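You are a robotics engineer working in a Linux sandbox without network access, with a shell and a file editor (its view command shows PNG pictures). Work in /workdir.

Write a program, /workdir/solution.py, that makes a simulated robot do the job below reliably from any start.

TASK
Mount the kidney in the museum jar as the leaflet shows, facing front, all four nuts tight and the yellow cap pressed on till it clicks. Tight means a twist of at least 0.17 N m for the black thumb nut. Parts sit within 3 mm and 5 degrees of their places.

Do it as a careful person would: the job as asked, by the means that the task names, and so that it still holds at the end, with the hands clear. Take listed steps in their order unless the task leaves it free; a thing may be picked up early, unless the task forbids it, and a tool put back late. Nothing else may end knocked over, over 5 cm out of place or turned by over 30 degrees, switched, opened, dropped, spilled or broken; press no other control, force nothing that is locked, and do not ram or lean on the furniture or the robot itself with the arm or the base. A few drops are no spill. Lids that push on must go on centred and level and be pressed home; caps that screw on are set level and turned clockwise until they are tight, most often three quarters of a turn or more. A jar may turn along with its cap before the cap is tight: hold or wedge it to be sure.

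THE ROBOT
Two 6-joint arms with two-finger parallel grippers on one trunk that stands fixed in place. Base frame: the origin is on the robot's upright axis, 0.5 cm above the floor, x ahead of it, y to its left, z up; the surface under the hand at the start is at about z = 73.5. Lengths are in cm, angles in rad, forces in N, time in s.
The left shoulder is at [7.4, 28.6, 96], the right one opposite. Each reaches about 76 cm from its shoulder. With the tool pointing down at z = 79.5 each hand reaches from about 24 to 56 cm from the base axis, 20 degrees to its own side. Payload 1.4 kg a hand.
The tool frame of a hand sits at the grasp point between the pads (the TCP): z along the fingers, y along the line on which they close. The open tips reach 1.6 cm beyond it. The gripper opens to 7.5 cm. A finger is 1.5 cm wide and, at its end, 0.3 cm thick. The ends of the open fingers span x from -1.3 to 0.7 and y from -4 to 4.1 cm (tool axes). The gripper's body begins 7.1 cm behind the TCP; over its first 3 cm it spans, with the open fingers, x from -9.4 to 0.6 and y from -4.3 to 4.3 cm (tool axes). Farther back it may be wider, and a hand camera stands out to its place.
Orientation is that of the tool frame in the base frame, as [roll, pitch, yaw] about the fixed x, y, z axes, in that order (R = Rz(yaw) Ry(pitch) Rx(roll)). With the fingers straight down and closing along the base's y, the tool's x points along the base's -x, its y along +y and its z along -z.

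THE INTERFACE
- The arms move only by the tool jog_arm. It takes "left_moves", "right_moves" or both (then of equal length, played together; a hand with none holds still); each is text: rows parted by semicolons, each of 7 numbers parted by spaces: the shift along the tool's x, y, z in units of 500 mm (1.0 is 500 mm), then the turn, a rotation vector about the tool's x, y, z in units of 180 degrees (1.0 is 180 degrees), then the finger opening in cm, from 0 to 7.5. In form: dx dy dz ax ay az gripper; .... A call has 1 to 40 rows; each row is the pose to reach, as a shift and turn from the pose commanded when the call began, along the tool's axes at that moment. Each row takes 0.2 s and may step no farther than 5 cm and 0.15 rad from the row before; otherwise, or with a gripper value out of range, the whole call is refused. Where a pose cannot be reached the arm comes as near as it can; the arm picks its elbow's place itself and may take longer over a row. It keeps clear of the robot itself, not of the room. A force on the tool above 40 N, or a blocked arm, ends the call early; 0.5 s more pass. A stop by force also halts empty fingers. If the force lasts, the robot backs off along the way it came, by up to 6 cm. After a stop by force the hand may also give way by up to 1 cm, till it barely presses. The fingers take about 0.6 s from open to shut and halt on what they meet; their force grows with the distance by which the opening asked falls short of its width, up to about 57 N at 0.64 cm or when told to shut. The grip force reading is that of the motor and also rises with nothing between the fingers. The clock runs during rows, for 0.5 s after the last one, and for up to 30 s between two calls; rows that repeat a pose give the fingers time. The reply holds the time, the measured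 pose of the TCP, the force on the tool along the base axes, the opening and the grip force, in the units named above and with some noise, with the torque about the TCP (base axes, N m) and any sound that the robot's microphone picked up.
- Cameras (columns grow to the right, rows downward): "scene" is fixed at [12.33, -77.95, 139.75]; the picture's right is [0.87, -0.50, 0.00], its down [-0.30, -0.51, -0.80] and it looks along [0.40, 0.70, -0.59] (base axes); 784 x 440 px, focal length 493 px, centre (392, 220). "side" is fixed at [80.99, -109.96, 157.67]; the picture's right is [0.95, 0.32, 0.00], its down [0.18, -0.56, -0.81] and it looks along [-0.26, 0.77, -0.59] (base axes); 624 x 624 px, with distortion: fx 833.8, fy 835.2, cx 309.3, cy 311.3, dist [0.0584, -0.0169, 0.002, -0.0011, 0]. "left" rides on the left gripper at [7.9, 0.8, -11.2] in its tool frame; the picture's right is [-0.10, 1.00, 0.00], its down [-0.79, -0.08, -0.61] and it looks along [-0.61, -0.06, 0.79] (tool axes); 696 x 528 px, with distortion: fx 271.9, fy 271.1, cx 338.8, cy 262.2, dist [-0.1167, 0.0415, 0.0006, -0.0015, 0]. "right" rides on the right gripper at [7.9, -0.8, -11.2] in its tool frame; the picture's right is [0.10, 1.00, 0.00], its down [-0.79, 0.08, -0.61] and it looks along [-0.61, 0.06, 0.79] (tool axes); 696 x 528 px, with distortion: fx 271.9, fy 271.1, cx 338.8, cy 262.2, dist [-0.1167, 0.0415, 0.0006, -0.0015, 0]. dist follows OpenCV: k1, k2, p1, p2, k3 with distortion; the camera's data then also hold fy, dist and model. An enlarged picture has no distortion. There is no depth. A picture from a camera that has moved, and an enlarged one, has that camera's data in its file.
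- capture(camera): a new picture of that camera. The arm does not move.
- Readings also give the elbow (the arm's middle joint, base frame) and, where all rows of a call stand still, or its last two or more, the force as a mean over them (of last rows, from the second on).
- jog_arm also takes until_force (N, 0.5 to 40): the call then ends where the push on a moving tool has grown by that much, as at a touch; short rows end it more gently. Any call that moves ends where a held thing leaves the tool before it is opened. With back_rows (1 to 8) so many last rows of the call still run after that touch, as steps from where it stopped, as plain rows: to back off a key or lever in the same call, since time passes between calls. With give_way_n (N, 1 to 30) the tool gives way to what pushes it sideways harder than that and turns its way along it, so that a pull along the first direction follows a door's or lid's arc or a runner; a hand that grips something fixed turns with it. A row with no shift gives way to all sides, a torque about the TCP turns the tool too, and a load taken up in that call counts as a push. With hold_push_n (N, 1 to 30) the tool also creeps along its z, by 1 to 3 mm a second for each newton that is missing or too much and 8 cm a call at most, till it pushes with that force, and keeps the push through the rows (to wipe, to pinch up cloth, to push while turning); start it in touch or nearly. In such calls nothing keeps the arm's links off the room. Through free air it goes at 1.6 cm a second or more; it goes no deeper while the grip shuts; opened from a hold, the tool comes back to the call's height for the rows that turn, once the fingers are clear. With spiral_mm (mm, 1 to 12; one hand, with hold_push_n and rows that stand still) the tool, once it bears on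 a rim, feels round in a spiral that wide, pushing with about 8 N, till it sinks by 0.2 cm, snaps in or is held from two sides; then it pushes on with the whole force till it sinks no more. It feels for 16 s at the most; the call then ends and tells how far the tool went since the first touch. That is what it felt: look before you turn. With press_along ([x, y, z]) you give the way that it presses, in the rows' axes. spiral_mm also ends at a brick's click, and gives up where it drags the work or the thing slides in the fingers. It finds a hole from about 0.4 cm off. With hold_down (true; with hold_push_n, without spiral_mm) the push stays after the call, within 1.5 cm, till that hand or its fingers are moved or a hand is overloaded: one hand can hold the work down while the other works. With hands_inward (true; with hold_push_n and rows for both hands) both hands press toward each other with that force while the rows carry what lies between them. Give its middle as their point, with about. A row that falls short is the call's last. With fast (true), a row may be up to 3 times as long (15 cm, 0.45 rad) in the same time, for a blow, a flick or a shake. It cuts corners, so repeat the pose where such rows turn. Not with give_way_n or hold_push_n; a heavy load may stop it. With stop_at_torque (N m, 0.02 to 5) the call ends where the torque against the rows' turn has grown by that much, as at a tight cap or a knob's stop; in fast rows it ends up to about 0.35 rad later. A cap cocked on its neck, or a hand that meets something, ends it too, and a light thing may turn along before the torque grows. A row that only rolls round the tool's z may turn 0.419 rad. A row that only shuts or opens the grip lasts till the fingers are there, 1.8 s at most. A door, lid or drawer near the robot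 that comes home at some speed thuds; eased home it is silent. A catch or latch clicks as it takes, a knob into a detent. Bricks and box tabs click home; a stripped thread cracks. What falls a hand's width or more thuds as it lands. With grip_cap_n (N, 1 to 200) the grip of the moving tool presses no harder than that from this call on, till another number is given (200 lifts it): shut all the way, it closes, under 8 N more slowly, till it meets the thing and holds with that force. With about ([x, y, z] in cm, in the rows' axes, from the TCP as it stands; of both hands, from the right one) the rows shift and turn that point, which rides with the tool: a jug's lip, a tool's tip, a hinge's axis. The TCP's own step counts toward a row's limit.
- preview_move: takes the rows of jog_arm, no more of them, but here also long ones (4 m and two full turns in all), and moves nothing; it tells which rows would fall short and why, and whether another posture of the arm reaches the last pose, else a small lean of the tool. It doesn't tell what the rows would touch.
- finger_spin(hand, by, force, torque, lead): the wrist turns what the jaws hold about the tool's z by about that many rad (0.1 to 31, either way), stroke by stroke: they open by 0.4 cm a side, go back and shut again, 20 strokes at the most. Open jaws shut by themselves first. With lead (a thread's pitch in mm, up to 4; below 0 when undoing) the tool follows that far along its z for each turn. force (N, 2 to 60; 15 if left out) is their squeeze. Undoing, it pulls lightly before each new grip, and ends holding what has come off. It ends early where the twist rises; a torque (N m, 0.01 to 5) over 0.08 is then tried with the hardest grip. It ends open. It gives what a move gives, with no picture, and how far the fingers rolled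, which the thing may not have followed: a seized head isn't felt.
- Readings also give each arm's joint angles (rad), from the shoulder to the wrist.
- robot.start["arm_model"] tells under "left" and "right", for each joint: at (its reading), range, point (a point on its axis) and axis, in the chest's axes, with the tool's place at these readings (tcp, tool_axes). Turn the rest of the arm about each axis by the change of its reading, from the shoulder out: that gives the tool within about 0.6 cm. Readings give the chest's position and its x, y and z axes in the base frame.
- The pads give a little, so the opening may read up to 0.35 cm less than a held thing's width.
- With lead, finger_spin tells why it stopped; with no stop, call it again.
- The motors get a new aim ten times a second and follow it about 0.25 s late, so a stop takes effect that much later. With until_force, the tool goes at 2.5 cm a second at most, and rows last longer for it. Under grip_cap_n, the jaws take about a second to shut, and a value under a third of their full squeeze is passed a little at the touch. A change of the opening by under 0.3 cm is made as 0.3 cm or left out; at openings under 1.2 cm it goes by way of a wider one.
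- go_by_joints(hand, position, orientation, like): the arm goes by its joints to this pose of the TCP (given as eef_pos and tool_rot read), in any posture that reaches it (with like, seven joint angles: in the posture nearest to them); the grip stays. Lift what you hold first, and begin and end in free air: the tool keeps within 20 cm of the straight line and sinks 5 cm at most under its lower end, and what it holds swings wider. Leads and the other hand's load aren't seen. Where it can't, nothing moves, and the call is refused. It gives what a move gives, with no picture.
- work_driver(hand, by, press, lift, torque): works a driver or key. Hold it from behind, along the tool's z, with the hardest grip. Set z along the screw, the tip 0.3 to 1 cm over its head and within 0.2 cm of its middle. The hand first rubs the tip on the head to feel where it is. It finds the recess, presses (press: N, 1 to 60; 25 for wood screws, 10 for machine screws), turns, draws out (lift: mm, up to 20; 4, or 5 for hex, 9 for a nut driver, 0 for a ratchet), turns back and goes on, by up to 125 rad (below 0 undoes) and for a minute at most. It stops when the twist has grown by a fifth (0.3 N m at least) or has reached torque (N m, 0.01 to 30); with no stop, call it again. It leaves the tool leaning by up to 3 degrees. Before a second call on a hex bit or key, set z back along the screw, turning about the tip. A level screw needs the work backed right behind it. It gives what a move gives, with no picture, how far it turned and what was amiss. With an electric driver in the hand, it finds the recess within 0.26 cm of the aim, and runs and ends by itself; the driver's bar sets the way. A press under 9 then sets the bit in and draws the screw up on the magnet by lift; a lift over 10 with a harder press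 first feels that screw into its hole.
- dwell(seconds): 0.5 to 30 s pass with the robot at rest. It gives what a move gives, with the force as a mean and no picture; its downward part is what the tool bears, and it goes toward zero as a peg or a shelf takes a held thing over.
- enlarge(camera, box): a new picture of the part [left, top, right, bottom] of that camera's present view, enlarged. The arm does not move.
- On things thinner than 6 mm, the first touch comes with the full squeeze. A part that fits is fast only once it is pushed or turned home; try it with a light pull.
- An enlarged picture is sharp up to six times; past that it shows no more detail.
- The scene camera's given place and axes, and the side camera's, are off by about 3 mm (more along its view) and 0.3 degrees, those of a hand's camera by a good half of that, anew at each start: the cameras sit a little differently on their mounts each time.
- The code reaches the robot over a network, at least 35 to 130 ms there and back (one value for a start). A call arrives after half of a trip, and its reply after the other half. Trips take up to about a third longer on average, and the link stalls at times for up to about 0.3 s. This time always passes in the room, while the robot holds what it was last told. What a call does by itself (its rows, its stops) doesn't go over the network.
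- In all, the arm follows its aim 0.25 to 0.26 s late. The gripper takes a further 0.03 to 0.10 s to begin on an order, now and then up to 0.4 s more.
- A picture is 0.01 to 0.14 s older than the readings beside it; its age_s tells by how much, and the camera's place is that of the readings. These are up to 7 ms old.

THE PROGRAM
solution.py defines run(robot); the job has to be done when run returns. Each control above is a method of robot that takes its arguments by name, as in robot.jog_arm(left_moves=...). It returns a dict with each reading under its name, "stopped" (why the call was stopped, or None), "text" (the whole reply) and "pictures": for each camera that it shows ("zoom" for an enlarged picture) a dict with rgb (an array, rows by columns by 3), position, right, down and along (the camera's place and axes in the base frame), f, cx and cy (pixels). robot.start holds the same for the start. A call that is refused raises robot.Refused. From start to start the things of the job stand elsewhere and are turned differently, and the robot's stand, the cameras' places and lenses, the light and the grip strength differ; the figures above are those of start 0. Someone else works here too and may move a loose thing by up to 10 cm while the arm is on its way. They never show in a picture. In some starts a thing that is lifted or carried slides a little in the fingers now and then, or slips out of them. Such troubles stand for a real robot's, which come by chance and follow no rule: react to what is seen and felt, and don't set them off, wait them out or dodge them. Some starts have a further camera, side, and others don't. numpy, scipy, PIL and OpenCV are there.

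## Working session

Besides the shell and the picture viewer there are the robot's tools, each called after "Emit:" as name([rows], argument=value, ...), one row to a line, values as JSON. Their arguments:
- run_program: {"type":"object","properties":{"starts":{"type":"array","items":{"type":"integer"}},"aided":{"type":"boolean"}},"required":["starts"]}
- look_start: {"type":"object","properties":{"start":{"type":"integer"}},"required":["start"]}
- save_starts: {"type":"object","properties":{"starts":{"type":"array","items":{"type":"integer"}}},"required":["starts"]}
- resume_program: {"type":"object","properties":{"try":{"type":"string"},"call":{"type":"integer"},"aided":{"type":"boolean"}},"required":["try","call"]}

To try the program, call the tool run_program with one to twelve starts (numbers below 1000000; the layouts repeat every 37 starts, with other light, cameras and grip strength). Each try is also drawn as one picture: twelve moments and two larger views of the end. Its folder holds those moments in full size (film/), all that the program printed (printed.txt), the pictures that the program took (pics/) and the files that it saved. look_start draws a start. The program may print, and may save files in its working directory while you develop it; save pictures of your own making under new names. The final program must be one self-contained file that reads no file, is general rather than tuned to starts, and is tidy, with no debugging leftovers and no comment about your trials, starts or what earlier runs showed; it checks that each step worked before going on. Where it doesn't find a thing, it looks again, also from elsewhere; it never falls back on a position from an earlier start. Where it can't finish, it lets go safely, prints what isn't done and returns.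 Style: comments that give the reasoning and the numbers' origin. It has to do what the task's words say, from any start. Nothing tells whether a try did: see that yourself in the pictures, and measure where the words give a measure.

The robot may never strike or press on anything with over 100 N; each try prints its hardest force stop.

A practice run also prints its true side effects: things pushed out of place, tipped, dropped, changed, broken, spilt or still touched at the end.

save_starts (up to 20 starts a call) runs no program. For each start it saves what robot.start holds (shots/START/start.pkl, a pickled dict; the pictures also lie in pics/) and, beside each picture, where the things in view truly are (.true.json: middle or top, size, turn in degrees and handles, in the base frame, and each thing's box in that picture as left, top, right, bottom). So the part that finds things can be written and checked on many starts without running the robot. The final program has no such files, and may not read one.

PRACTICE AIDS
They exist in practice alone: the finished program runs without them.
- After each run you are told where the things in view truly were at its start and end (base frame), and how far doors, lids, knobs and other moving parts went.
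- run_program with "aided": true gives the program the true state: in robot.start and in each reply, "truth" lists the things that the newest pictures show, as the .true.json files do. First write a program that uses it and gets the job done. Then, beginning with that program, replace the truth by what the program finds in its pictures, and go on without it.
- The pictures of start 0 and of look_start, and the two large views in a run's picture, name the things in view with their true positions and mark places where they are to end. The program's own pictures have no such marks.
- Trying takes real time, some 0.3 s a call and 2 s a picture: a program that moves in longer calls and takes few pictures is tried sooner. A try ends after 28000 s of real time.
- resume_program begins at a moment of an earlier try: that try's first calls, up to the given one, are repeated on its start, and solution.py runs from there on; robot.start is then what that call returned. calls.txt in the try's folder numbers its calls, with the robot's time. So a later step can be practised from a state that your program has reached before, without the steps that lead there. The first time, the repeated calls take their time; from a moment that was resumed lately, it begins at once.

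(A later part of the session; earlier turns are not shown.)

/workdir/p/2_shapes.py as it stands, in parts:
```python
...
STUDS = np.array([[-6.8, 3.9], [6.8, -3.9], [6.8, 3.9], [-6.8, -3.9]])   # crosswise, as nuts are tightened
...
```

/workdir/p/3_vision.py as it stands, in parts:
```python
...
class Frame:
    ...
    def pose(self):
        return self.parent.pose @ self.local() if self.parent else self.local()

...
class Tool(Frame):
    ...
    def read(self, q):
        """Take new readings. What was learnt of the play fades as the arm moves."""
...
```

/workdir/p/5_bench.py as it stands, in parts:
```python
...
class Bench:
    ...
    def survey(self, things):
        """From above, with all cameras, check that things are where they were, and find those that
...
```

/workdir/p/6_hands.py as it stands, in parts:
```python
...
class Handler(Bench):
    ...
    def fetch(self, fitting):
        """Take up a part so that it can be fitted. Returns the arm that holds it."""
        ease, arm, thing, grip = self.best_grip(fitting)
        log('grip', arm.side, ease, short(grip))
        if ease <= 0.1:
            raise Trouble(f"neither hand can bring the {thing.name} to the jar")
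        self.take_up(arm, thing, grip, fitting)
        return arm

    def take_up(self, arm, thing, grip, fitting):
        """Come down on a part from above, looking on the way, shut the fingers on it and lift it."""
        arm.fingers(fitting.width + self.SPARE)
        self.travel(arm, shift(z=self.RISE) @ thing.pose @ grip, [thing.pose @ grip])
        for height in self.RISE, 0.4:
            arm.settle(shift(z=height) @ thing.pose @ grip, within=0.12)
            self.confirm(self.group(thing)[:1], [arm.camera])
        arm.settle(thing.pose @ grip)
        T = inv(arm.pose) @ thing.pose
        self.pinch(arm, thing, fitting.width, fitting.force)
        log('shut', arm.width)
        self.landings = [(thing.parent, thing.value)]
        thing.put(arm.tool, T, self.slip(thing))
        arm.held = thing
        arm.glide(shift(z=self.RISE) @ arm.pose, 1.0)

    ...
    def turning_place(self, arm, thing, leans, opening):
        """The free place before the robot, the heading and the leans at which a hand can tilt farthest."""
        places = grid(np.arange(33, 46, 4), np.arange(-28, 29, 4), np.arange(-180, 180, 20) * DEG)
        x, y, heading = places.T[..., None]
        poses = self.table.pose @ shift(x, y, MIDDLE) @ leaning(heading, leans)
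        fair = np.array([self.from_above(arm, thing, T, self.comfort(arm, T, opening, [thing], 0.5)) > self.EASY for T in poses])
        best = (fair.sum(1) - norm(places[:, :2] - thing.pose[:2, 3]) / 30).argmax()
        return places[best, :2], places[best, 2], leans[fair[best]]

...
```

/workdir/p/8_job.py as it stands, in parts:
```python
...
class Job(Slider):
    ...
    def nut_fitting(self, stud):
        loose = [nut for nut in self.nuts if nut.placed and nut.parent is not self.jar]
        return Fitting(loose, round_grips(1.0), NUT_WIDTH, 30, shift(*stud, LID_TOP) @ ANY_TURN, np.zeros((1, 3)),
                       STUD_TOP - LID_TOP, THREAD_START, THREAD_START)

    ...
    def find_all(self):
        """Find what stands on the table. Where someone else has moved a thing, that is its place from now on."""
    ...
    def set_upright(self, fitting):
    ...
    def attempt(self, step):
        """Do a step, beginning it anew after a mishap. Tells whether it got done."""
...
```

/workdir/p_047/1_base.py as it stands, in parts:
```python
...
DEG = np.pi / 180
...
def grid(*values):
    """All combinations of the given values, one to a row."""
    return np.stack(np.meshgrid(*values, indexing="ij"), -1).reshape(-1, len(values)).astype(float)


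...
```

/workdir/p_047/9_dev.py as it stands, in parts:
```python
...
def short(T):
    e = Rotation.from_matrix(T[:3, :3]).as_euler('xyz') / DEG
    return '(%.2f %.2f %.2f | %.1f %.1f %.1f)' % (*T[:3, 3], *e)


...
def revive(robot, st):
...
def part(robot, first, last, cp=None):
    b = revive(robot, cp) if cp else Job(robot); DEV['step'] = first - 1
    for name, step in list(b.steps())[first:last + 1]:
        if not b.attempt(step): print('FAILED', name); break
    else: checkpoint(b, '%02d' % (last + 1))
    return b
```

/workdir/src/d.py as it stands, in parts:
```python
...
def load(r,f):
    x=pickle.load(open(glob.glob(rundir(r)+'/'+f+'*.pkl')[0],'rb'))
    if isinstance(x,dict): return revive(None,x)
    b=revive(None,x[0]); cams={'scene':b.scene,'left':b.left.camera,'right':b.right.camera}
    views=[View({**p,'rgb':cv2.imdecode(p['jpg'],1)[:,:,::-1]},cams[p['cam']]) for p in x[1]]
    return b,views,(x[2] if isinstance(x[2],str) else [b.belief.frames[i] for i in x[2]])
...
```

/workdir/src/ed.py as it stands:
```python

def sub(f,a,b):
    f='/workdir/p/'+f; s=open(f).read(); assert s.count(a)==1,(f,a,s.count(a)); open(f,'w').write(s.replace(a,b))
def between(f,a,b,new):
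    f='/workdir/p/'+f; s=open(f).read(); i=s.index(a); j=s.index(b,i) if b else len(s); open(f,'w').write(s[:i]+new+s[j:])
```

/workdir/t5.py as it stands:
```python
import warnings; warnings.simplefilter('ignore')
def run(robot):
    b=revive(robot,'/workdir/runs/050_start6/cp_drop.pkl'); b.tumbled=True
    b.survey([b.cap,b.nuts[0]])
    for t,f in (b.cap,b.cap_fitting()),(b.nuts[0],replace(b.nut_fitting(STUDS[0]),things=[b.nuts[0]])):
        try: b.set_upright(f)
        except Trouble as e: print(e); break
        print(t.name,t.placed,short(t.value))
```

View /workdir/v/m.jpg

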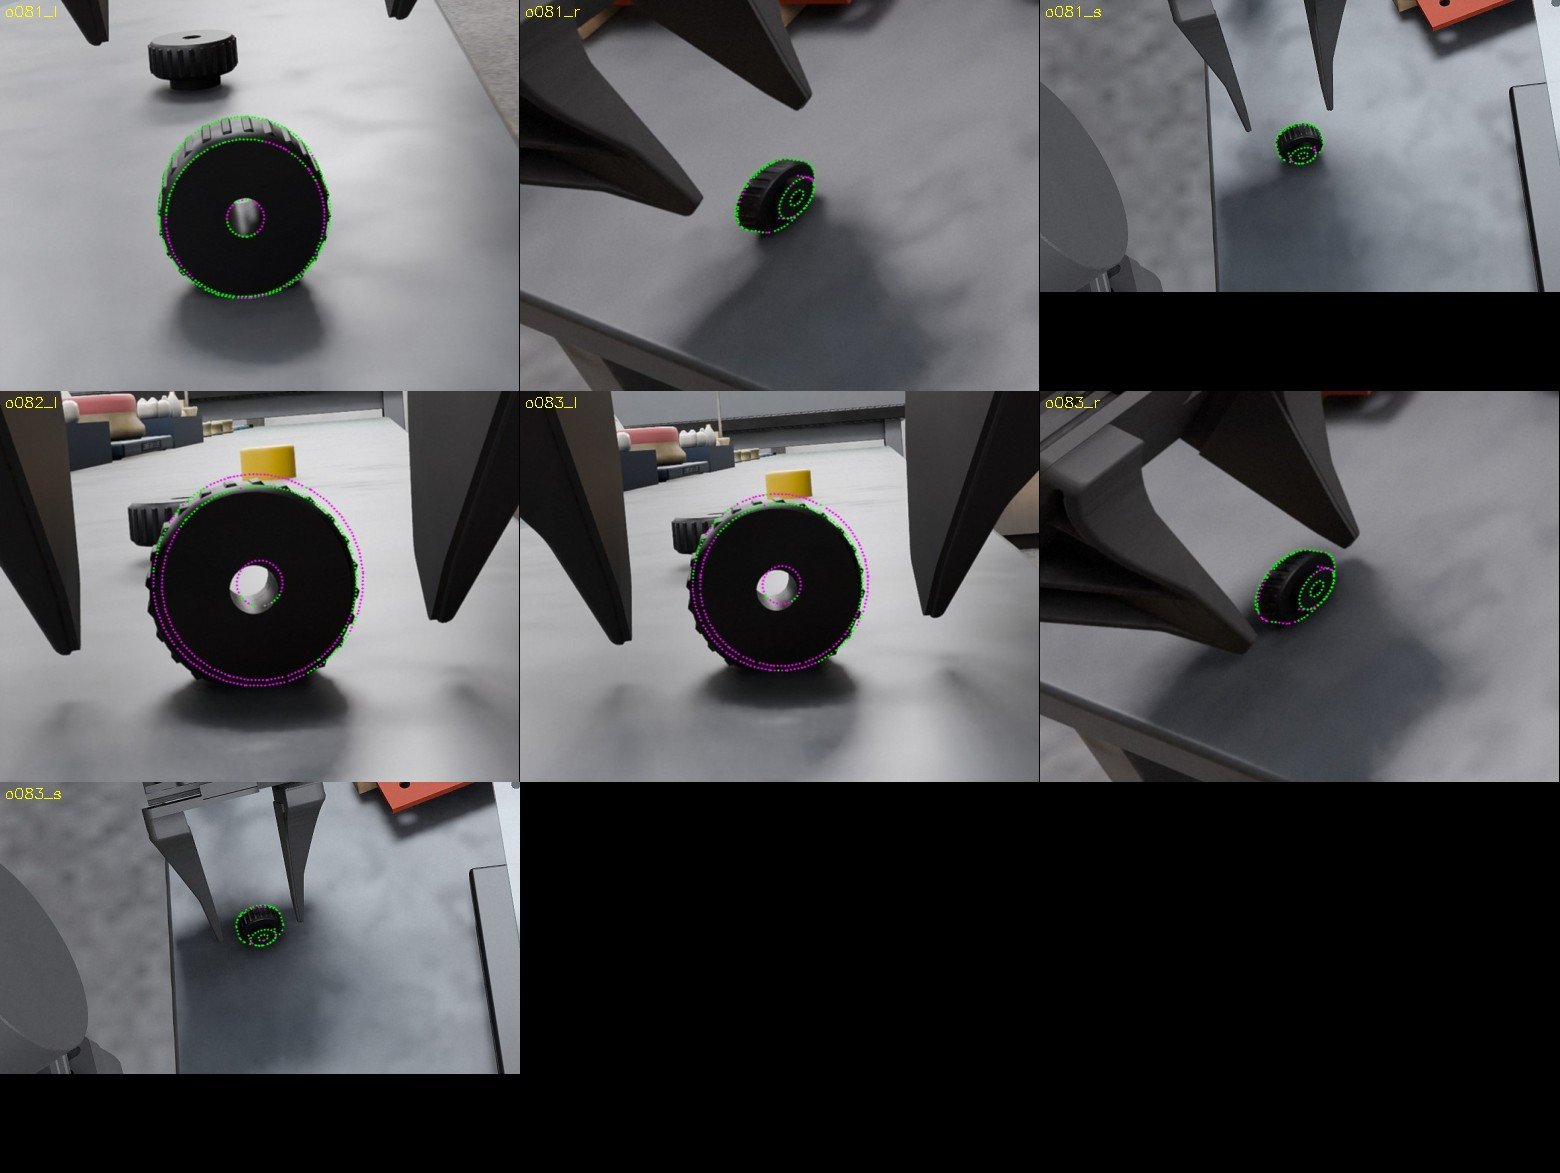

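```bash
cd /workdir && cat > /tmp/e.py <<'E'
import sys; sys.path.insert(0,'src')
from ed import *
sub('6_hands.py','''    def take_up(self, arm, thing, grip, fitting):
        """Come down on a part from above, looking on the way, shut the fingers on it and lift it."""''','''    def take_up(self, arm, thing, grip, fitting, heights=(RISE, 0.4)):
        """Come down on a part from above, looking from these heights, shut the fingers on it and lift it."""''')
sub('6_hands.py','''        for height in self.RISE, 0.4:
''','''        for height in heights:
''')
sub('6_hands.py','''        self.take_up(arm, thing, grip, fitting)
        self.landings = [(self.table''','''        self.take_up(arm, thing, grip, fitting, [self.RISE])
        self.landings = [(self.table''')
E
python /tmp/e.py && ./mk t5.py; cat p/9_dev.py | sed -n 1,145p
```

```text
# ===== development harness (not part of the final program) =====
import resource, time, pickle, sys, traceback, json
np.set_printoptions(precision=2, suppress=True, linewidth=200)
DEV = dict(calls=0, pics=0, t0=time.time(), n=0, bench=None, truth={}, clock=0, save=True)
LOGF = open('log.txt', 'a')


def log(*a):
    print('[%d %.0fs]' % (DEV['calls'], time.time() - DEV['t0']), *a, file=LOGF, flush=True)


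def short(T):
    e = Rotation.from_matrix(T[:3, :3]).as_euler('xyz') / DEG
    return '(%.2f %.2f %.2f | %.1f %.1f %.1f)' % (*T[:3, 3], *e)


class Spy:
    def __init__(s, robot, start=None):
        s.r = robot; s.start = start or robot.start; s.Refused = getattr(robot, 'Refused', None)

    def __getattr__(s, name):
        f = getattr(s.r, name)

        def g(**kw):
            DEV['calls'] += 1
            r = f(**kw)
            DEV['clock'] = r.get('clock', DEV['clock'])
            if 'left_width' in r: DEV['last'] = r
            if name in ('enlarge', 'capture'): DEV['pics'] += 1
            if r.get('truth'): DEV['truth'] = r['truth']
            extra = [l for l in r['text'].split('\n') if l and not l.startswith(('clock', 'left_', 'right_', 'chest', 'left joints allow', 'right joints allow'))]
            if r['stopped'] or (extra and name not in ('enlarge', 'capture')): log('  <', name, r['stopped'], extra)
            return r
        return g


_observe = Belief.observe


def observe(self, views, things):
    before = {t: t.value for t in things}; t0 = time.time()
    if isinstance(things[0], Tool):
        fits = _observe(self, views, things); log('fingers', list(fits.values()), views[0].camera.value[:3, 3]); return fits
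    if DEV['save']:
        pickle.dump((state(DEV['bench']), [pack(v) for v in views], [self.frames.index(t) for t in things]), open('s%03d.pkl' % (DEV['n'] + 1), 'wb'))
    fits = _observe(self, views, things)
    t1 = time.time() - t0; DEV['n'] += 1; per = []
    for v in views:
        im = v.rgb[:, :, ::-1].copy(); s = []
        for t in things:
            o = Outline(v, t)
            if len(o.points) >= 12:
                o.search(10); m = o.matches(); s.append('%.2f' % (m @ o.weight / o.weight.sum()))
                for p, k in zip(o.pixels, m): cv2.circle(im, tuple(int(x * 8) for x in p), 7, (0, 255, 0) if k > .4 else (255, 0, 255), -1, cv2.LINE_AA, 3)
            else: s.append('-')
        per.append(v.camera.name[0] + ':' + '/'.join(s))
        if DEV['save']: cv2.imwrite('o%03d_%s.jpg' % (DEV['n'], v.camera.name[0]), im, [cv2.IMWRITE_JPEG_QUALITY, 88])
    log('o%03d' % DEV['n'], '%.1fs' % t1, ' '.join(per), '; '.join('%s %s d%.2f' % (t.name[:6], short(t.value), norm(gap(before[t], t.value)[:3])) for t in things))
    return fits


Belief.observe = observe
_trouble = Trouble.__init__


def trouble_init(s, *a):
    Exception.__init__(s, *a); log('TROUBLE', *a)


Trouble.__init__ = trouble_init


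def pack(v):
    return dict(cam=v.camera.name, f=v.f, cx=v.centre[0] + .5, cy=v.centre[1] + .5, jpg=cv2.imencode('.jpg', v.rgb[:, :, ::-1], [cv2.IMWRITE_JPEG_QUALITY, 96, cv2.IMWRITE_JPEG_SAMPLING_FACTOR, cv2.IMWRITE_JPEG_SAMPLING_FACTOR_444])[1])


_bench = Bench.__init__


def bench_init(s, robot):
    _bench(s, robot if isinstance(robot, Spy) else Spy(robot)); DEV['bench'] = s; DEV['last'] = robot.start


Bench.__init__ = bench_init
_guesses = guesses


def guesses(views, kind, table, centre):
    DEV['g'] = DEV.get('g', 0) + 1; t0 = time.time()
    if DEV['save']: pickle.dump((state(DEV['bench']), [pack(v) for v in views], kind), open('g%02d_%s.pkl' % (DEV['g'], kind), 'wb'))
    r = _guesses(views, kind, table, centre)
    log('guess %.1fs' % (time.time() - t0), kind, ' '.join('%s(%.0f %.0f %.2f)' % (c.name[0], *p[:2], s) for c, p, y, s in r[:7]))
    return r


def checkpoint(b, name):
    pickle.dump(state(b), open('cp_%s.pkl' % name, 'wb')); log('CHECKPOINT', name)


def state(b):
    F = b.belief.frames; ix = lambda f: None if f is None else F.index(f)
    st = dict(tracked=[t.tracked for t in b.things], calls=DEV['calls'], n=DEV['n'], cov=b.belief.covariance, frames=[(f.value, ix(f.parent), f.placed) for f in F],
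              arms=[(a.told, a.trim, a.opening, ix(a.held), a.tool.slack) for a in b.arms],
              start={k: ({c: {**p, 'rgb': np.zeros(p['rgb'].shape[:2] + (0,))} for c, p in v.items()} if k == 'pictures' else v) for k, v in b.robot.start.items()},
              last={k: v for k, v in DEV['last'].items() if k != 'pictures'},
              homes={ix(t): T for t, T in getattr(b, 'homes', {}).items()})
    return st


def revive(robot, st):
    if isinstance(st, str): st = pickle.load(open(st, 'rb'))
    b = [c for c in (globals().get("Job"), globals().get("Handler"), Bench) if c][0](Spy(robot, st['start'])); F = b.belief.frames
    b.on_reply(st['last']); DEV['last'] = st['last']
    b.belief.covariance = st['cov']
    for f, (v, p, k) in zip(F, st['frames']): f.value, f.parent, f.placed = v, None if p is None else F[p], k
    for a, (told, trim, o, h, q) in zip(b.arms, st['arms']): a.told, a.trim, a.opening, a.held, a.tool.slack = told, trim, o, None if h is None else F[h], q if np.ndim(q) == 0 else 0
    b.homes = {F[i]: T for i, T in st['homes'].items()}
    DEV['calls'], DEV['n'] = st['calls'], st['n']
    for t, k in zip(b.things, st.get('tracked', [])): t.tracked = k
    return b



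_attempt = Job.attempt


def attempt(s, step):
    DEV['step'] = DEV.get('step', -1) + 1
    log('===== STEP', DEV['step'], list(s.steps())[DEV['step']][0], 'clock', DEV['clock'], 'MB', resource.getrusage(resource.RUSAGE_SELF).ru_maxrss // 1024)
    if DEV['step'] > 1: checkpoint(s, '%02d' % DEV['step'])
    return _attempt(s, step)


Job.attempt = attempt


def part(robot, first, last, cp=None):
    b = revive(robot, cp) if cp else Job(robot); DEV['step'] = first - 1
    for name, step in list(b.steps())[first:last + 1]:
        if not b.attempt(step): print('FAILED', name); break
    else: checkpoint(b, '%02d' % (last + 1))
    return b
```

Emit:
resume_program(try="050_start6", call=119)

```text
start 6: the program ran to its end; ended at 517 s after 148 calls; force stops 0; side effects: jar nut1 on the floor; picture: runs/054_start6/film.png
truly, at the start (base frame, cm): blue backing plate middle [70.9, 27.8, 80.3], turned -88.0 degrees; kidney mount middle [63.8, 27.6, 80.3], turned -88.0 degrees; red fibre gasket middle [48.0, 32.0, 75.5], turned -72.0 degrees; clear jar lid middle [59.3, -14.0, 75.3], turned -98.0 degrees; black thumb nut middle [38.3, -8.7, 74.6], turned 0.0 degrees; black thumb nut middle [41.7, -15.2, 74.6], turned -18.0 degrees; black thumb nut middle [40.2, 2.7, 74.6], turned -66.0 degrees; black thumb nut middle [45.4, -4.9, 74.6], turned 8.0 degrees; yellow filler cap middle [40.2, -22.4, 74.7], turned 103.0 degrees; gasket rest middle [48.0, 32.0, 74.6], turned -72.0 degrees; museum jar middle [55.9, 9.0, 82.2], turned -90.0 degrees; plate holder middle [67.3, 27.7, 75.6], turned -88.0 degrees
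truly, at the end (base frame, cm): 
cap True (40.95 -28.24 -0.00 | -0.0 -0.0 0.0)
nut True (36.97 15.75 0.00 | 0.0 -0.0 -0.0)
```

View /workdir/runs/054_start6/film.png

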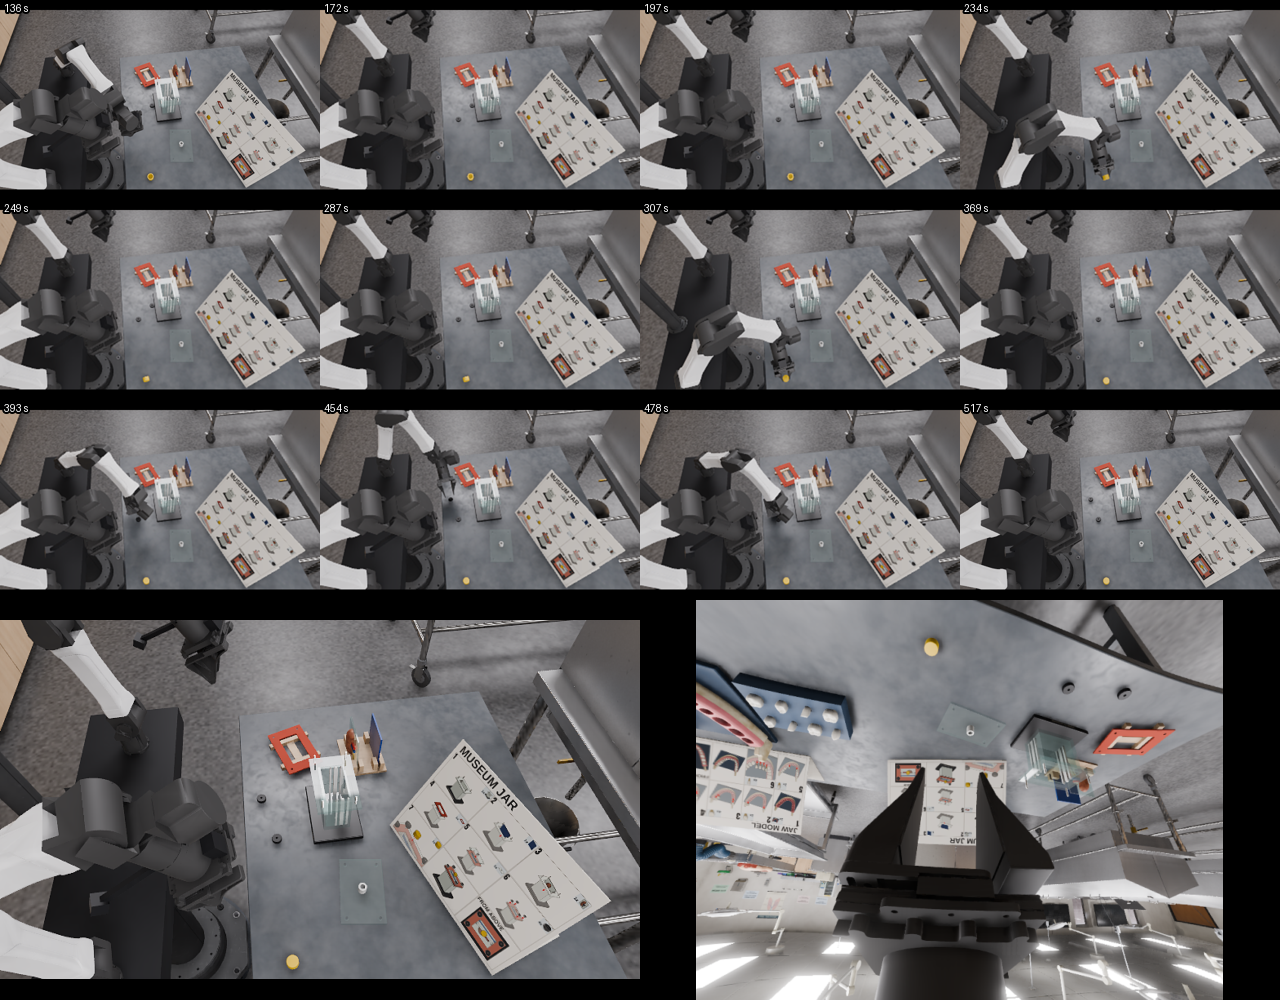

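```bash
cd /workdir && grep -h "CHECKPOINT 12" runs/047_start93/log.txt runs/047_start85/log.txt; cat > t6.py <<'E'
import warnings; warnings.simplefilter('ignore')
def run(robot):
    b=part(robot,12,13,'/workdir/runs/047_start93/cp_12.pkl')
    print(b.snapped, short(b.cap.value)); robot.capture(camera='scene')
E
./mk t6.py
```

```text
[992 2180s] CHECKPOINT 12
[1006 2236s] CHECKPOINT 12
```

```bash
cd /workdir && python - <<'E'
import json,glob,numpy as np
r=[]
for d in sorted(glob.glob('shots/*')):
    xs=[];jar=None
    for f in glob.glob(d+'/pics/*.true.json'):
        t=json.load(open(f))
        t=t if isinstance(t,list) else t.get('things',t)
        for o in t:
            n=o.get('name')
            if n in('black thumb nut','yellow filler cap'): xs.append(o['middle'][:2])
            if n=='museum jar': jar=o['middle']
    if xs: r.append((d[6:],round(min(x[0] for x in xs),1),jar and round(jar[0],1)))
print(r)
E
```

```text
Traceback (most recent call last):
  File "<stdin>", line 10, in <module>
KeyError: 'middle'
```

```bash
cd /workdir && head -c 600 shots/1/pics/*scene.true.json; python - <<'E'
import json,glob,numpy as np
r=[]
for d in sorted(glob.glob('shots/*')):
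    xs=[];jar=None
    for f in glob.glob(d+'/pics/*.true.json'):
        t=json.load(open(f))
        t=t if isinstance(t,list) else t.get('things',t)
        for o in t:
            n=o.get('name'); k=[k for k in o if k.startswith(('middle','top','cent','pos'))][0]
            if n in('black thumb nut','yellow filler cap'): xs.append(o[k][:2])
            if n=='museum jar': jar=o[k]
    if xs: r.append((d[6:],round(min(x[0] for x in xs),1),jar and round(jar[0],1)))
print(r)
E
```

```text
{"time_s": 0.0, "things": [{"name": "blue backing plate", "centre": [60.4, 19.0, 80.7], "size": [10.2, 0.5, 11.2], "yaw": -66.0, "tilt": 0, "foot_top_z": [75.1, 86.3], "box": [215, 258, 252, 319]}, {"name": "kidney mount", "centre": [53.9, 16.1, 80.7], "size": [10.2, 2.3, 11.2], "yaw": -66.0, "tilt": 2, "foot_top_z": [75.1, 86.4], "box": [244, 266, 277, 327]}, {"name": "red fibre gasket", "centre": [38.1, 20.3, 75.9], "size": [16.4, 10.6, 0.4], "yaw": -87.0, "tilt": 0, "foot_top_z": [75.7, 76.1], "box": [257, 329, 349, 426]}, {"name": "clear jar lid", "centre": [65.1, -30.7, 75.8], "size": [16[('0', 35.1, 50.3), ('1', 34.9, 53.6), ('10', 36.9, 52.3), ('11', 28.8, 48.2), ('12', 30.9, 50.8), ('13', 35.0, 51.3), ('14', 34.5, 56.5), ('15', 40.0, None), ('16', 32.0, None), ('17', 33.3, 51.2), ('18', 29.2, None), ('19', 32.0, None), ('2', 35.4, 54.3), ('20', 33.1, 53.0), ('21', 35.4, 54.1), ('22', 37.7, 55.9), ('23', 33.1, 53.3), ('24', 38.4, None), ('25', 31.7, None), ('26', 37.8, 51.0), ('27', 38.6, None), ('28', 31.8, 52.5), ('29', 30.5, 50.0), ('3', 31.9, 49.9), ('30', 29.6, 51.9), ('31', 39.1, 55.7), ('32', 34.8, 50.7), ('33', 29.7, 49.8), ('34', 30.1, 52.4), ('35', 37.7, 57.3), ('36', 37.4, 53.6), ('4', 35.7, 51.3), ('5', 48.7, 57.1), ('6', 38.3, 55.9), ('7', 30.3, 49.7), ('8', 45.0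, None), ('9', 45.9, 59.9)]
```

```bash
cd /workdir && cat > /tmp/e.py <<'E'
import sys; sys.path.insert(0,'src')
from ed import *
sub('6_hands.py','''        """The free place before the robot, the heading and the leans at which a hand can tilt farthest."""
        places = grid(np.arange(33, 46, 4), ''','''        """The free place, the heading and the leans at which a hand can tilt farthest. The table ends some 22 cm before the jar."""
        places = grid(self.jar.pose[0, 3] - np.arange(3, 16, 4), ''')
E
python /tmp/e.py && ./mk t6.py
```

```text
(no output)
```

Emit:
resume_program(try="047_start93", call=992)

```text
start 93: the program ran to its end; ended at 1599 s after 72 calls; force stops 0; side effects: none; picture: runs/055_start93/film.png
truly, at the start (base frame, cm): blue backing plate middle [62.5, 22.5, 81.0], turned -121.0 degrees; kidney mount middle [56.4, 26.1, 81.0], turned -121.0 degrees; red fibre gasket middle [41.8, 29.9, 76.2], turned -87.0 degrees; clear jar lid middle [50.5, -28.2, 76.0], turned 55.0 degrees; black thumb nut middle [33.9, -4.6, 75.3], turned -24.0 degrees; black thumb nut middle [47.6, -11.8, 75.3], turned -36.0 degrees; black thumb nut middle [38.4, -10.8, 75.3], turned 18.0 degrees; black thumb nut middle [32.0, -13.4, 75.3], turned 7.0 degrees; yellow filler cap middle [38.2, -17.7, 75.4], turned 24.0 degrees; molar tooth middle [49.4, -54.8, 77.9], turned -96.0 degrees; incisor tooth middle [48.8, -60.5, 78.2], turned -96.0 degrees; gasket rest middle [41.8, 29.9, 75.3], turned -87.0 degrees; premolar tooth middle [48.2, -66.3, 78.0], turned -96.0 degrees; canine tooth middle [55.9, -55.4, 78.5], turned -96.0 degrees; molar tooth middle [55.4, -61.2, 77.9], turned -96.0 degrees; tooth holder middle [51.8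, -63.8, 76.4], turned -96.0 degrees
truly, at the end (base frame, cm): blue backing plate middle [51.5, 4.6, 82.4], turned -96.0 degrees; kidney mount middle [48.9, 4.9, 82.4], turned -96.0 degrees; red fibre gasket middle [49.5, 4.7, 88.8], turned -96.0 degrees; clear jar lid middle [49.5, 4.7, 90.4], turned 84.0 degrees; black thumb nut middle [46.4, 11.9, 90.5], turned 4.0 degrees; black thumb nut middle [52.7, -2.4, 90.5], turned -138.0 degrees; black thumb nut middle [54.2, 11.1, 90.5], turned 2.0 degrees; black thumb nut middle [45.0, -1.6, 90.5], turned -64.0 degrees; yellow filler cap middle [49.5, 4.7, 91.3], turned 104.0 degrees; gasket rest middle [41.8, 29.9, 75.3], turned -87.0 degrees; molar tooth middle [49.4, -54.8, 77.9], turned -96.0 degrees; incisor tooth middle [48.8, -60.5, 78.2], turned -96.0 degrees; canine tooth middle [55.9, -55.4, 78.5], turned -96.0 degrees; premolar tooth middle [48.2, -66.3, 78.0], turned -96.0 degrees; molar tooth middle [55.4, -61.2, 77.9], turned -96.0 degrees; tooth holder middle [51.8, -63.8, 76.4], turned -96.0 degrees
True (0.10 -0.08 15.92 | 0.1 0.1 0.0)
```

```bash
cd /workdir && ./L 055.93 'press 2 ' guess 120 | head -30; cat > /tmp/tp.py <<'E'
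import sys,glob,warnings,os; warnings.simplefilter('ignore')
os.chdir('/tmp')
src=''.join(open(f).read() for f in sorted(glob.glob('/workdir/p/[1-9]*.py'))); exec(src)
for f in sorted(glob.glob('/workdir/runs/047_*/cp_09.pkl'))[:8]+sorted(glob.glob('/workdir/runs/046_start8[3]*/cp_02.pkl')):
    b=revive(None,f); t0=time.time()
    print(f[14:],b.jar.pose[:2,3],[(p,round(y/DEG),len(l),(l[[0,-1]]/DEG).round()) for p,y,l in [b.turning_place(a,b.cap,np.arange(-34,51,6)*DEG,4.5) for a in b.arms]],time.time()-t0)
E
python /tmp/tp.py
```

```text
[1047 1667s] press 2 [-0.03 -0.03 0.05] [-1.2 2.3 0.9]
[1048 1669s] press 4 [-0.01 -0.04 0.01] [-3.7 2.2 2.5]
[1049 1671s] press 6 [-0.03 -0. 0.03] [ 4.4 -2.9 7.3]
[1050 1673s] press 8 [-0.02 -0.04 -0.06] [ 2.3 -1.2 9.9]
[1051 1675s] press 10 [-0.05 -0.05 -0.1 ] [ 1.6 -0.8 9.4]
[1052 1677s] press 12 [-0.1 -0.05 -0.14] [ 0.7 0.9 10.3]
[1053 1679s] press 14 [-0.19 -0.01 -0.21] [-2.5 1.5 12.6]
[1054 1681s] press 16 [-0.25 -0.01 -0.28] [ 1.5 -0.2 15.7]
[1055 1684s] < jog_arm None ['heard: snap']
[1055 1684s] press 18 [-0.24 -0.01 -0.38] [ 0.5 -0.2 16.3]
[1059 1693s] o097 1.1s l:0.67/0.92/0.85/0.91/0.85/-/-/- r:0.67/0.78/0.75/0.93/0.90/0.83/0.82/0.77 jar (49.48 4.93 -0.00 
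[1059 1693s] inspect [ 0.03 -0.02 0. 0.1 0.09 0. ] doubt 0.007
[1059 1693s] ===== STEP 13 clearing the hands clock 1587.6 MB 147
047_start83/cp_09.pkl [59.72  1.95] [(array([44.72, 12.  ]), -100, 14, array([-34.,  44.])), (array([ 52.72, -28.  ]), -80, 15, array([-34.,  50.]))] 13.412899494171143
047_start84/cp_09.pkl [52.4   1.01] [(array([49.4, 28. ]), 80, 15, array([-34.,  50.])), (array([ 37.4, -28. ]), -80, 15, array([-34.,  50.]))] 16.404552936553955
047_start85/cp_09.pkl [49.04 -7.16] [(array([38.04, 24.  ]), 40, 15, array([-34.,  50.])), (array([ 38.04, -28.  ]), -60, 15, array([-34.,  50.]))] 16.60478115081787
047_start86/cp_09.pkl [49.62 -6.89] [(array([38.62,  8.  ]), 40, 15, array([-34.,  50.])), (array([ 34.62, -28.  ]), -60, 15, array([-34.,  50.]))] 16.970836639404297
047_start87/cp_09.pkl [50.83 -0.2 ] [(array([35.83, 16.  ]), 20, 15, array([-34.,  50.])), (array([ 47.83, -28.  ]), -80, 15, array([-34.,  50.]))] 18.010937452316284
047_start88/cp_09.pkl [55.14 -1.49] [(array([40.14, 12.  ]), -100, 15, array([-34.,  50.])), (array([ 44.14, -28.  ]), -80, 15, array([-34.,  50.]))] 15.572040557861328
047_start90/cp_09.pkl [50.69 -8.47] [(array([35.69, 24.  ]), 40, 15, array([-34.,  50.])), (array([ 35.69, -28.  ]), -40, 15, array([-34.,  50.]))] 16.534348726272583
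047_start91/cp_09.pkl [51.09  2.11] [(array([36.09,  8.  ]), -100, 14, array([-34.,  44.])), (array([ 40.09, -28.  ]), -80, 15, array([-34.,  50.]))] 16.131116151809692
```

```bash
cd /workdir && cat > /tmp/e.py <<'E'
import sys; sys.path.insert(0,'src')
from ed import *
sub('6_hands.py','''        """The free place, the heading and the leans at which a hand can tilt farthest. The table ends some 22 cm before the jar."""
        places = grid(self.jar.pose[0, 3] - np.arange(3, 16, 4), np.arange(-28, 29, 4), np.arange(-180, 180, 20) * DEG)
''','''        """The free place, the heading and the leans at which a hand can tilt farthest.
        It is sought before the jar, where the table goes on for some 22 cm."""
        places = grid(-np.arange(3, 16, 4), np.arange(-32, 25, 4), np.arange(-180, 180, 20) * DEG) + [*self.jar.pose[:2, 3], 0]
''')
E
python /tmp/e.py; sed -i 's#046_start8\[3\]\*/cp_02.pkl#050_start6/cp_drop.pkl#; s/\[:8\]/[:3]/' /tmp/tp.py; python /tmp/tp.py; cat > t5.py <<'E'
import warnings; warnings.simplefilter('ignore')
def run(robot):
    b=revive(robot,'/workdir/runs/050_start2/cp_drop.pkl'); b.tumbled=True
    print([(t.name,t.placed,short(t.value)) for t in b.nuts+[b.cap]])
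    b.survey([b.nuts[0]])
    for t,f in (b.nuts[0],replace(b.nut_fitting(STUDS[0]),things=[b.nuts[0]])),:
        try: b.set_upright(f)
        except Trouble as e: print(e); break
        print(t.name,t.placed,short(t.value))
    robot.capture(camera='scene')
E
./mk t5.py
```

```text
047_start83/cp_09.pkl [59.72  1.95] [(array([44.72,  9.95]), -100, 14, array([-34.,  44.])), (array([ 52.72, -30.05]), -80, 15, array([-34.,  50.]))] 13.498372077941895
047_start84/cp_09.pkl [52.4   1.01] [(array([37.4 , 13.01]), -120, 14, array([-34.,  44.])), (array([ 37.4 , -30.99]), -60, 15, array([-34.,  50.]))] 16.490278482437134
047_start85/cp_09.pkl [49.04 -7.16] [(array([34.04,  4.84]), -120, 14, array([-34.,  44.])), (array([ 42.04, -39.16]), -100, 15, array([-34.,  50.]))] 16.891323804855347
050_start6/cp_drop.pkl [55.89  8.85] [(array([40.89,  8.85]), -80, 13, array([-22.,  50.])), (array([40.89, -7.15]), -40, 15, array([-34.,  50.]))] 13.451985120773315
```

Emit:
resume_program(try="050_start2", call=127)

```text
start 2: the program ran to its end; ended at 209 s after 26 calls; force stops 0; side effects: jar nut0 on the floor; picture: runs/056_start2/film.png
truly, at the start (base frame, cm): blue backing plate middle [64.3, 24.2, 79.4], turned -83.0 degrees; kidney mount middle [57.3, 23.4, 79.4], turned -83.0 degrees; red fibre gasket middle [40.3, 19.0, 74.6], turned -92.0 degrees; clear jar lid middle [62.9, -30.3, 74.4], turned -54.0 degrees; black thumb nut middle [42.1, -4.7, 73.7], turned 30.0 degrees; black thumb nut middle [35.4, -24.3, 73.7], turned -110.0 degrees; black thumb nut middle [50.9, -17.0, 73.7], turned -13.0 degrees; black thumb nut middle [43.4, -12.8, 73.7], turned -28.0 degrees; yellow filler cap middle [42.7, -28.0, 73.8], turned -36.0 degrees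; gasket rest middle [40.3, 19.0, 73.7], turned -92.0 degrees; museum jar middle [54.3, -0.4, 81.4], turned -90.0 degrees; plate holder middle [60.7, 23.8, 74.7], turned -83.0 degrees; molar tooth middle [60.4, -59.7, 76.3], turned -90.0 degrees
truly, at the end (base frame, cm): blue backing plate middle [64.3, 24.2, 79.4], turned -83.0 degrees; kidney mount middle [57.3, 23.4, 79.4], turned -83.0 degrees; red fibre gasket middle [40.3, 19.0, 74.6], turned -92.0 degrees; clear jar lid middle [62.9, -30.3, 74.4], turned -54.0 degrees; black thumb nut middle [21.0, -16.9, -0.3], turned -148.0 degrees; black thumb nut middle [35.4, -24.3, 73.7], turned -110.0 degrees; black thumb nut middle [40.7, -25.2, 73.7], turned 95.0 degrees; black thumb nut middle [49.4, -18.6, 73.7], turned -35.0 degrees; yellow filler cap middle [44.0, -28.4, 73.8], turned -36.0 degrees; museum jar middle [54.3, -0.4, 81.4], turned -90.0 degrees; molar tooth middle [60.4, -59.7, 76.3], turned -90.0 degrees; canine tooth middle [67.0, -59.6, 76.9], turned -90.0 degrees; leaflet middle [89.3, -22.4, 86.3], turned -103.0 degrees; gasket rest middle [40.3, 19.0, 73.7], turned -92.0 degrees; incisor tooth middle [60.4, -65.5, 76.6], turned -90.0 degrees
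[('nut', False, '(0.59 -0.01 1.71 | 179.9 44.0 -0.4)'), ('nut', False, '(0.64 0.04 1.79 | -180.0 40.0 0.1)'), ('nut', False, '(0.74 0.01 1.70 | -173.5 48.0 8.7)'), ('nut', True, '(35.52 -24.33 -0.00 | 0.0 0.0 -180.0)'), ('cap', False, '(0.69 0.01 1.60 | -173.3 47.7 9.4)')]
I don't see the nut where it should be
```

```bash
cd /workdir && ./L 056.2 . guess 150 | tail -22; ./m 056.2 3 520 $(./L 056.2 . guess 150 | grep -o ' o[0-9][0-9][0-9] ' | tail -3 | sed 's/ //g; s/$/*/')
```

```text
[137 98s] o020 2.4s l:0.64 r:0.61 s:0.59 nut (46.71 -24.14 -0.00 | -0.0 -0.0 -0.0) d0.46
[137 98s] o021 0.5s l:0.85 r:0.64 s:0.74 nut (46.58 -24.03 1.40 | -180.0 0.0 -180.0) d0.32
[137 101s] o022 2.7s l:-0.03 r:0.11 s:0.51 nut (45.90 -23.97 1.28 | 20.2 90.0 0.0) d0.40
[137 103s] o023 2.6s l:-0.06 r:0.12 s:0.52 nut (45.92 -24.05 1.28 | 20.8 90.0 0.0) d0.33
[137 106s] o024 2.5s l:0.40 r:0.05 s:0.43 nut (46.46 -25.33 1.28 | -56.2 90.0 0.0) d0.70
[137 109s] o025 2.9s l:0.12 r:0.06 s:0.10 nut (47.12 -24.37 1.28 | -135.0 90.0 0.0) d0.00
[137 112s] o026 2.8s l:-0.05 r:0.07 s:-0.03 nut (47.38 -23.73 1.28 | -180.0 90.0 0.0) d0.00
[137 114s] o027 2.7s l:0.49 r:0.03 s:-0.00 nut (47.00 -22.51 1.28 | 149.5 90.0 0.0) d0.60
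[137 117s] o028 2.8s l:0.04 r:0.01 s:0.12 nut (46.48 -22.83 1.28 | 90.0 90.0 0.0) d0.00
[137 120s] o029 2.6s l:0.09 r:0.01 s:0.49 nut (46.12 -23.54 1.28 | 46.0 90.0 0.0) d0.52
[137 120s] lies [16.9 24.05 11.47 9.54 9.66 10.61 10.07 10.84 10.16 12.4 ]
[141 133s] o030 0.3s l:0.84 r:0.63 s:0.74 nut (46.58 -24.04 1.40 | -180.0 0.0 -180.0) d0.00
[141 147s] tip nut 0.9547197518761167 left (46.18 -23.35 74.99 | -180.0 50.0 120.0) (-0.07 -0.39 0.04 | 96.9 -29.8 166.5)
[148 160s] o031 0.4s l:0.02 nut (46.58 -24.04 1.40 | -180.0 0.0 -180.0) d0.00
[152 165s] o032 2.2s l:0.02 r:-0.01 s:0.01 nut (46.58 -24.04 1.40 | -180.0 0.0 -180.0) d0.00
[152 165s] TROUBLE I don't see the nut where it should be
```

View /workdir/v/m.jpg

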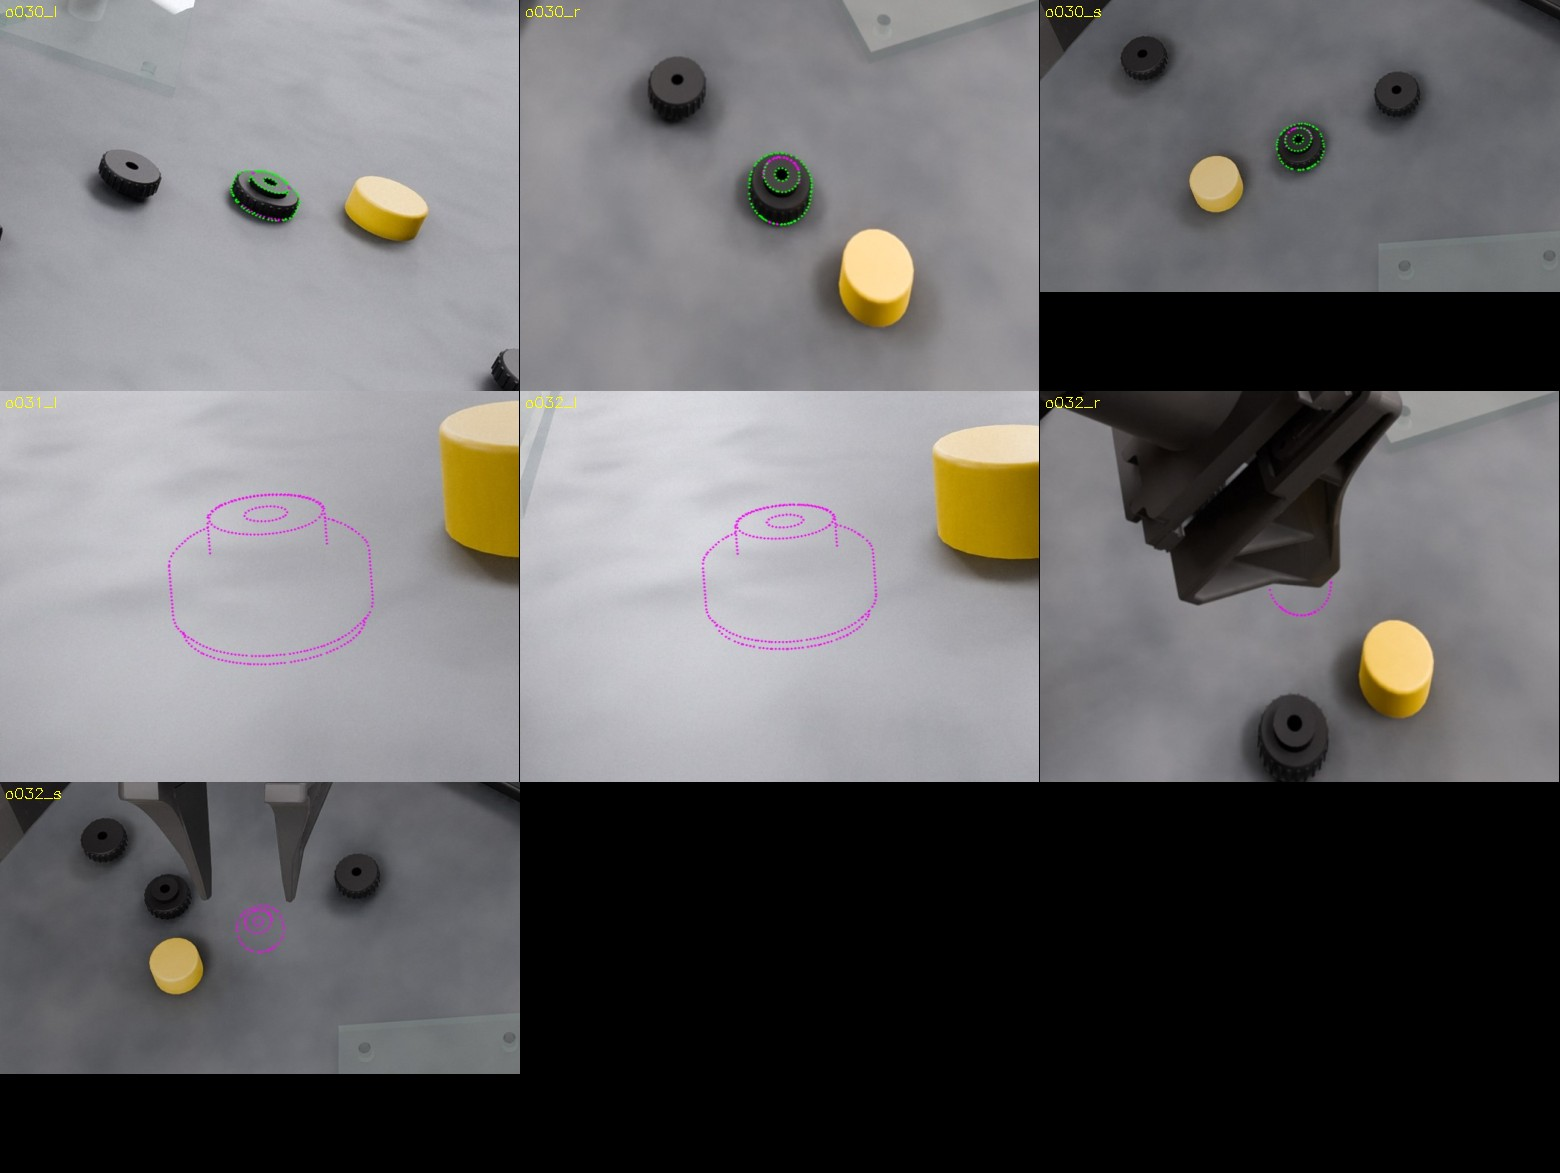

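```bash
cd /workdir && cat > t5.py <<'E'
import warnings; warnings.simplefilter('ignore')
def run(robot):
    b=revive(robot,'/workdir/runs/050_start2/cp_drop.pkl'); b.tumbled=True
    b.nuts.pop(2)
    b.find_all()
    print(b.attempt(lambda: b.set_upright(b.nut_fitting(STUDS[0]))))
    print([(t.name,t.placed,short(t.value)) for t in b.nuts+[b.cap]])
    robot.capture(camera='scene')
E
./mk t5.py
```

```text
(no output)
```

Emit:
resume_program(try="050_start2", call=127)

```text
start 2: the program ran to its end; ended at 414 s after 121 calls; force stops 0; side effects: jar nut0 on the floor; picture: runs/057_start2/film.png
truly, at the start (base frame, cm): blue backing plate middle [64.3, 24.2, 79.4], turned -83.0 degrees; kidney mount middle [57.3, 23.4, 79.4], turned -83.0 degrees; red fibre gasket middle [40.3, 19.0, 74.6], turned -92.0 degrees; clear jar lid middle [62.9, -30.3, 74.4], turned -54.0 degrees; black thumb nut middle [42.1, -4.7, 73.7], turned 30.0 degrees; black thumb nut middle [35.4, -24.3, 73.7], turned -110.0 degrees; black thumb nut middle [50.9, -17.0, 73.7], turned -13.0 degrees; black thumb nut middle [43.4, -12.8, 73.7], turned -28.0 degrees; yellow filler cap middle [42.7, -28.0, 73.8], turned -36.0 degrees; gasket rest middle [40.3, 19.0, 73.7], turned -92.0 degrees; museum jar middle [54.3, -0.4, 81.4], turned -90.0 degrees; plate holder middle [60.7, 23.8, 74.7], turned -83.0 degrees; molar tooth middle [60.4, -59.7, 76.3], turned -90.0 degrees
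truly, at the end (base frame, cm): blue backing plate middle [64.3, 24.2, 79.4], turned -83.0 degrees; kidney mount middle [57.3, 23.4, 79.4], turned -83.0 degrees; red fibre gasket middle [40.3, 19.0, 74.6], turned -92.0 degrees; clear jar lid middle [62.9, -30.3, 74.4], turned -54.0 degrees; black thumb nut middle [35.4, -24.3, 73.7], turned -110.0 degrees; black thumb nut middle [47.2, -32.7, 73.7], turned 77.0 degrees; black thumb nut middle [49.4, -18.6, 73.7], turned -35.0 degrees; yellow filler cap middle [38.2, -29.6, 73.8], turned -38.0 degrees; gasket rest middle [40.3, 19.0, 73.7], turned -92.0 degrees
True
[('nut', True, '(47.30 -32.47 0.00 | -0.0 -0.0 -0.0)'), ('nut', True, '(49.45 -18.46 -0.00 | 0.0 -0.0 0.0)'), ('nut', np.True_, '(35.52 -24.15 -0.00 | 0.0 0.0 -180.0)'), ('cap', True, '(44.11 -28.26 0.00 | -0.0 -0.0 -0.0)')]
```

```bash
cd /workdir && ./mk && rm -rf p_058 && cp -r p p_058 && df -h . | tail -1
```

```text
/dev/vda        252G   15G   67G  18% /
```

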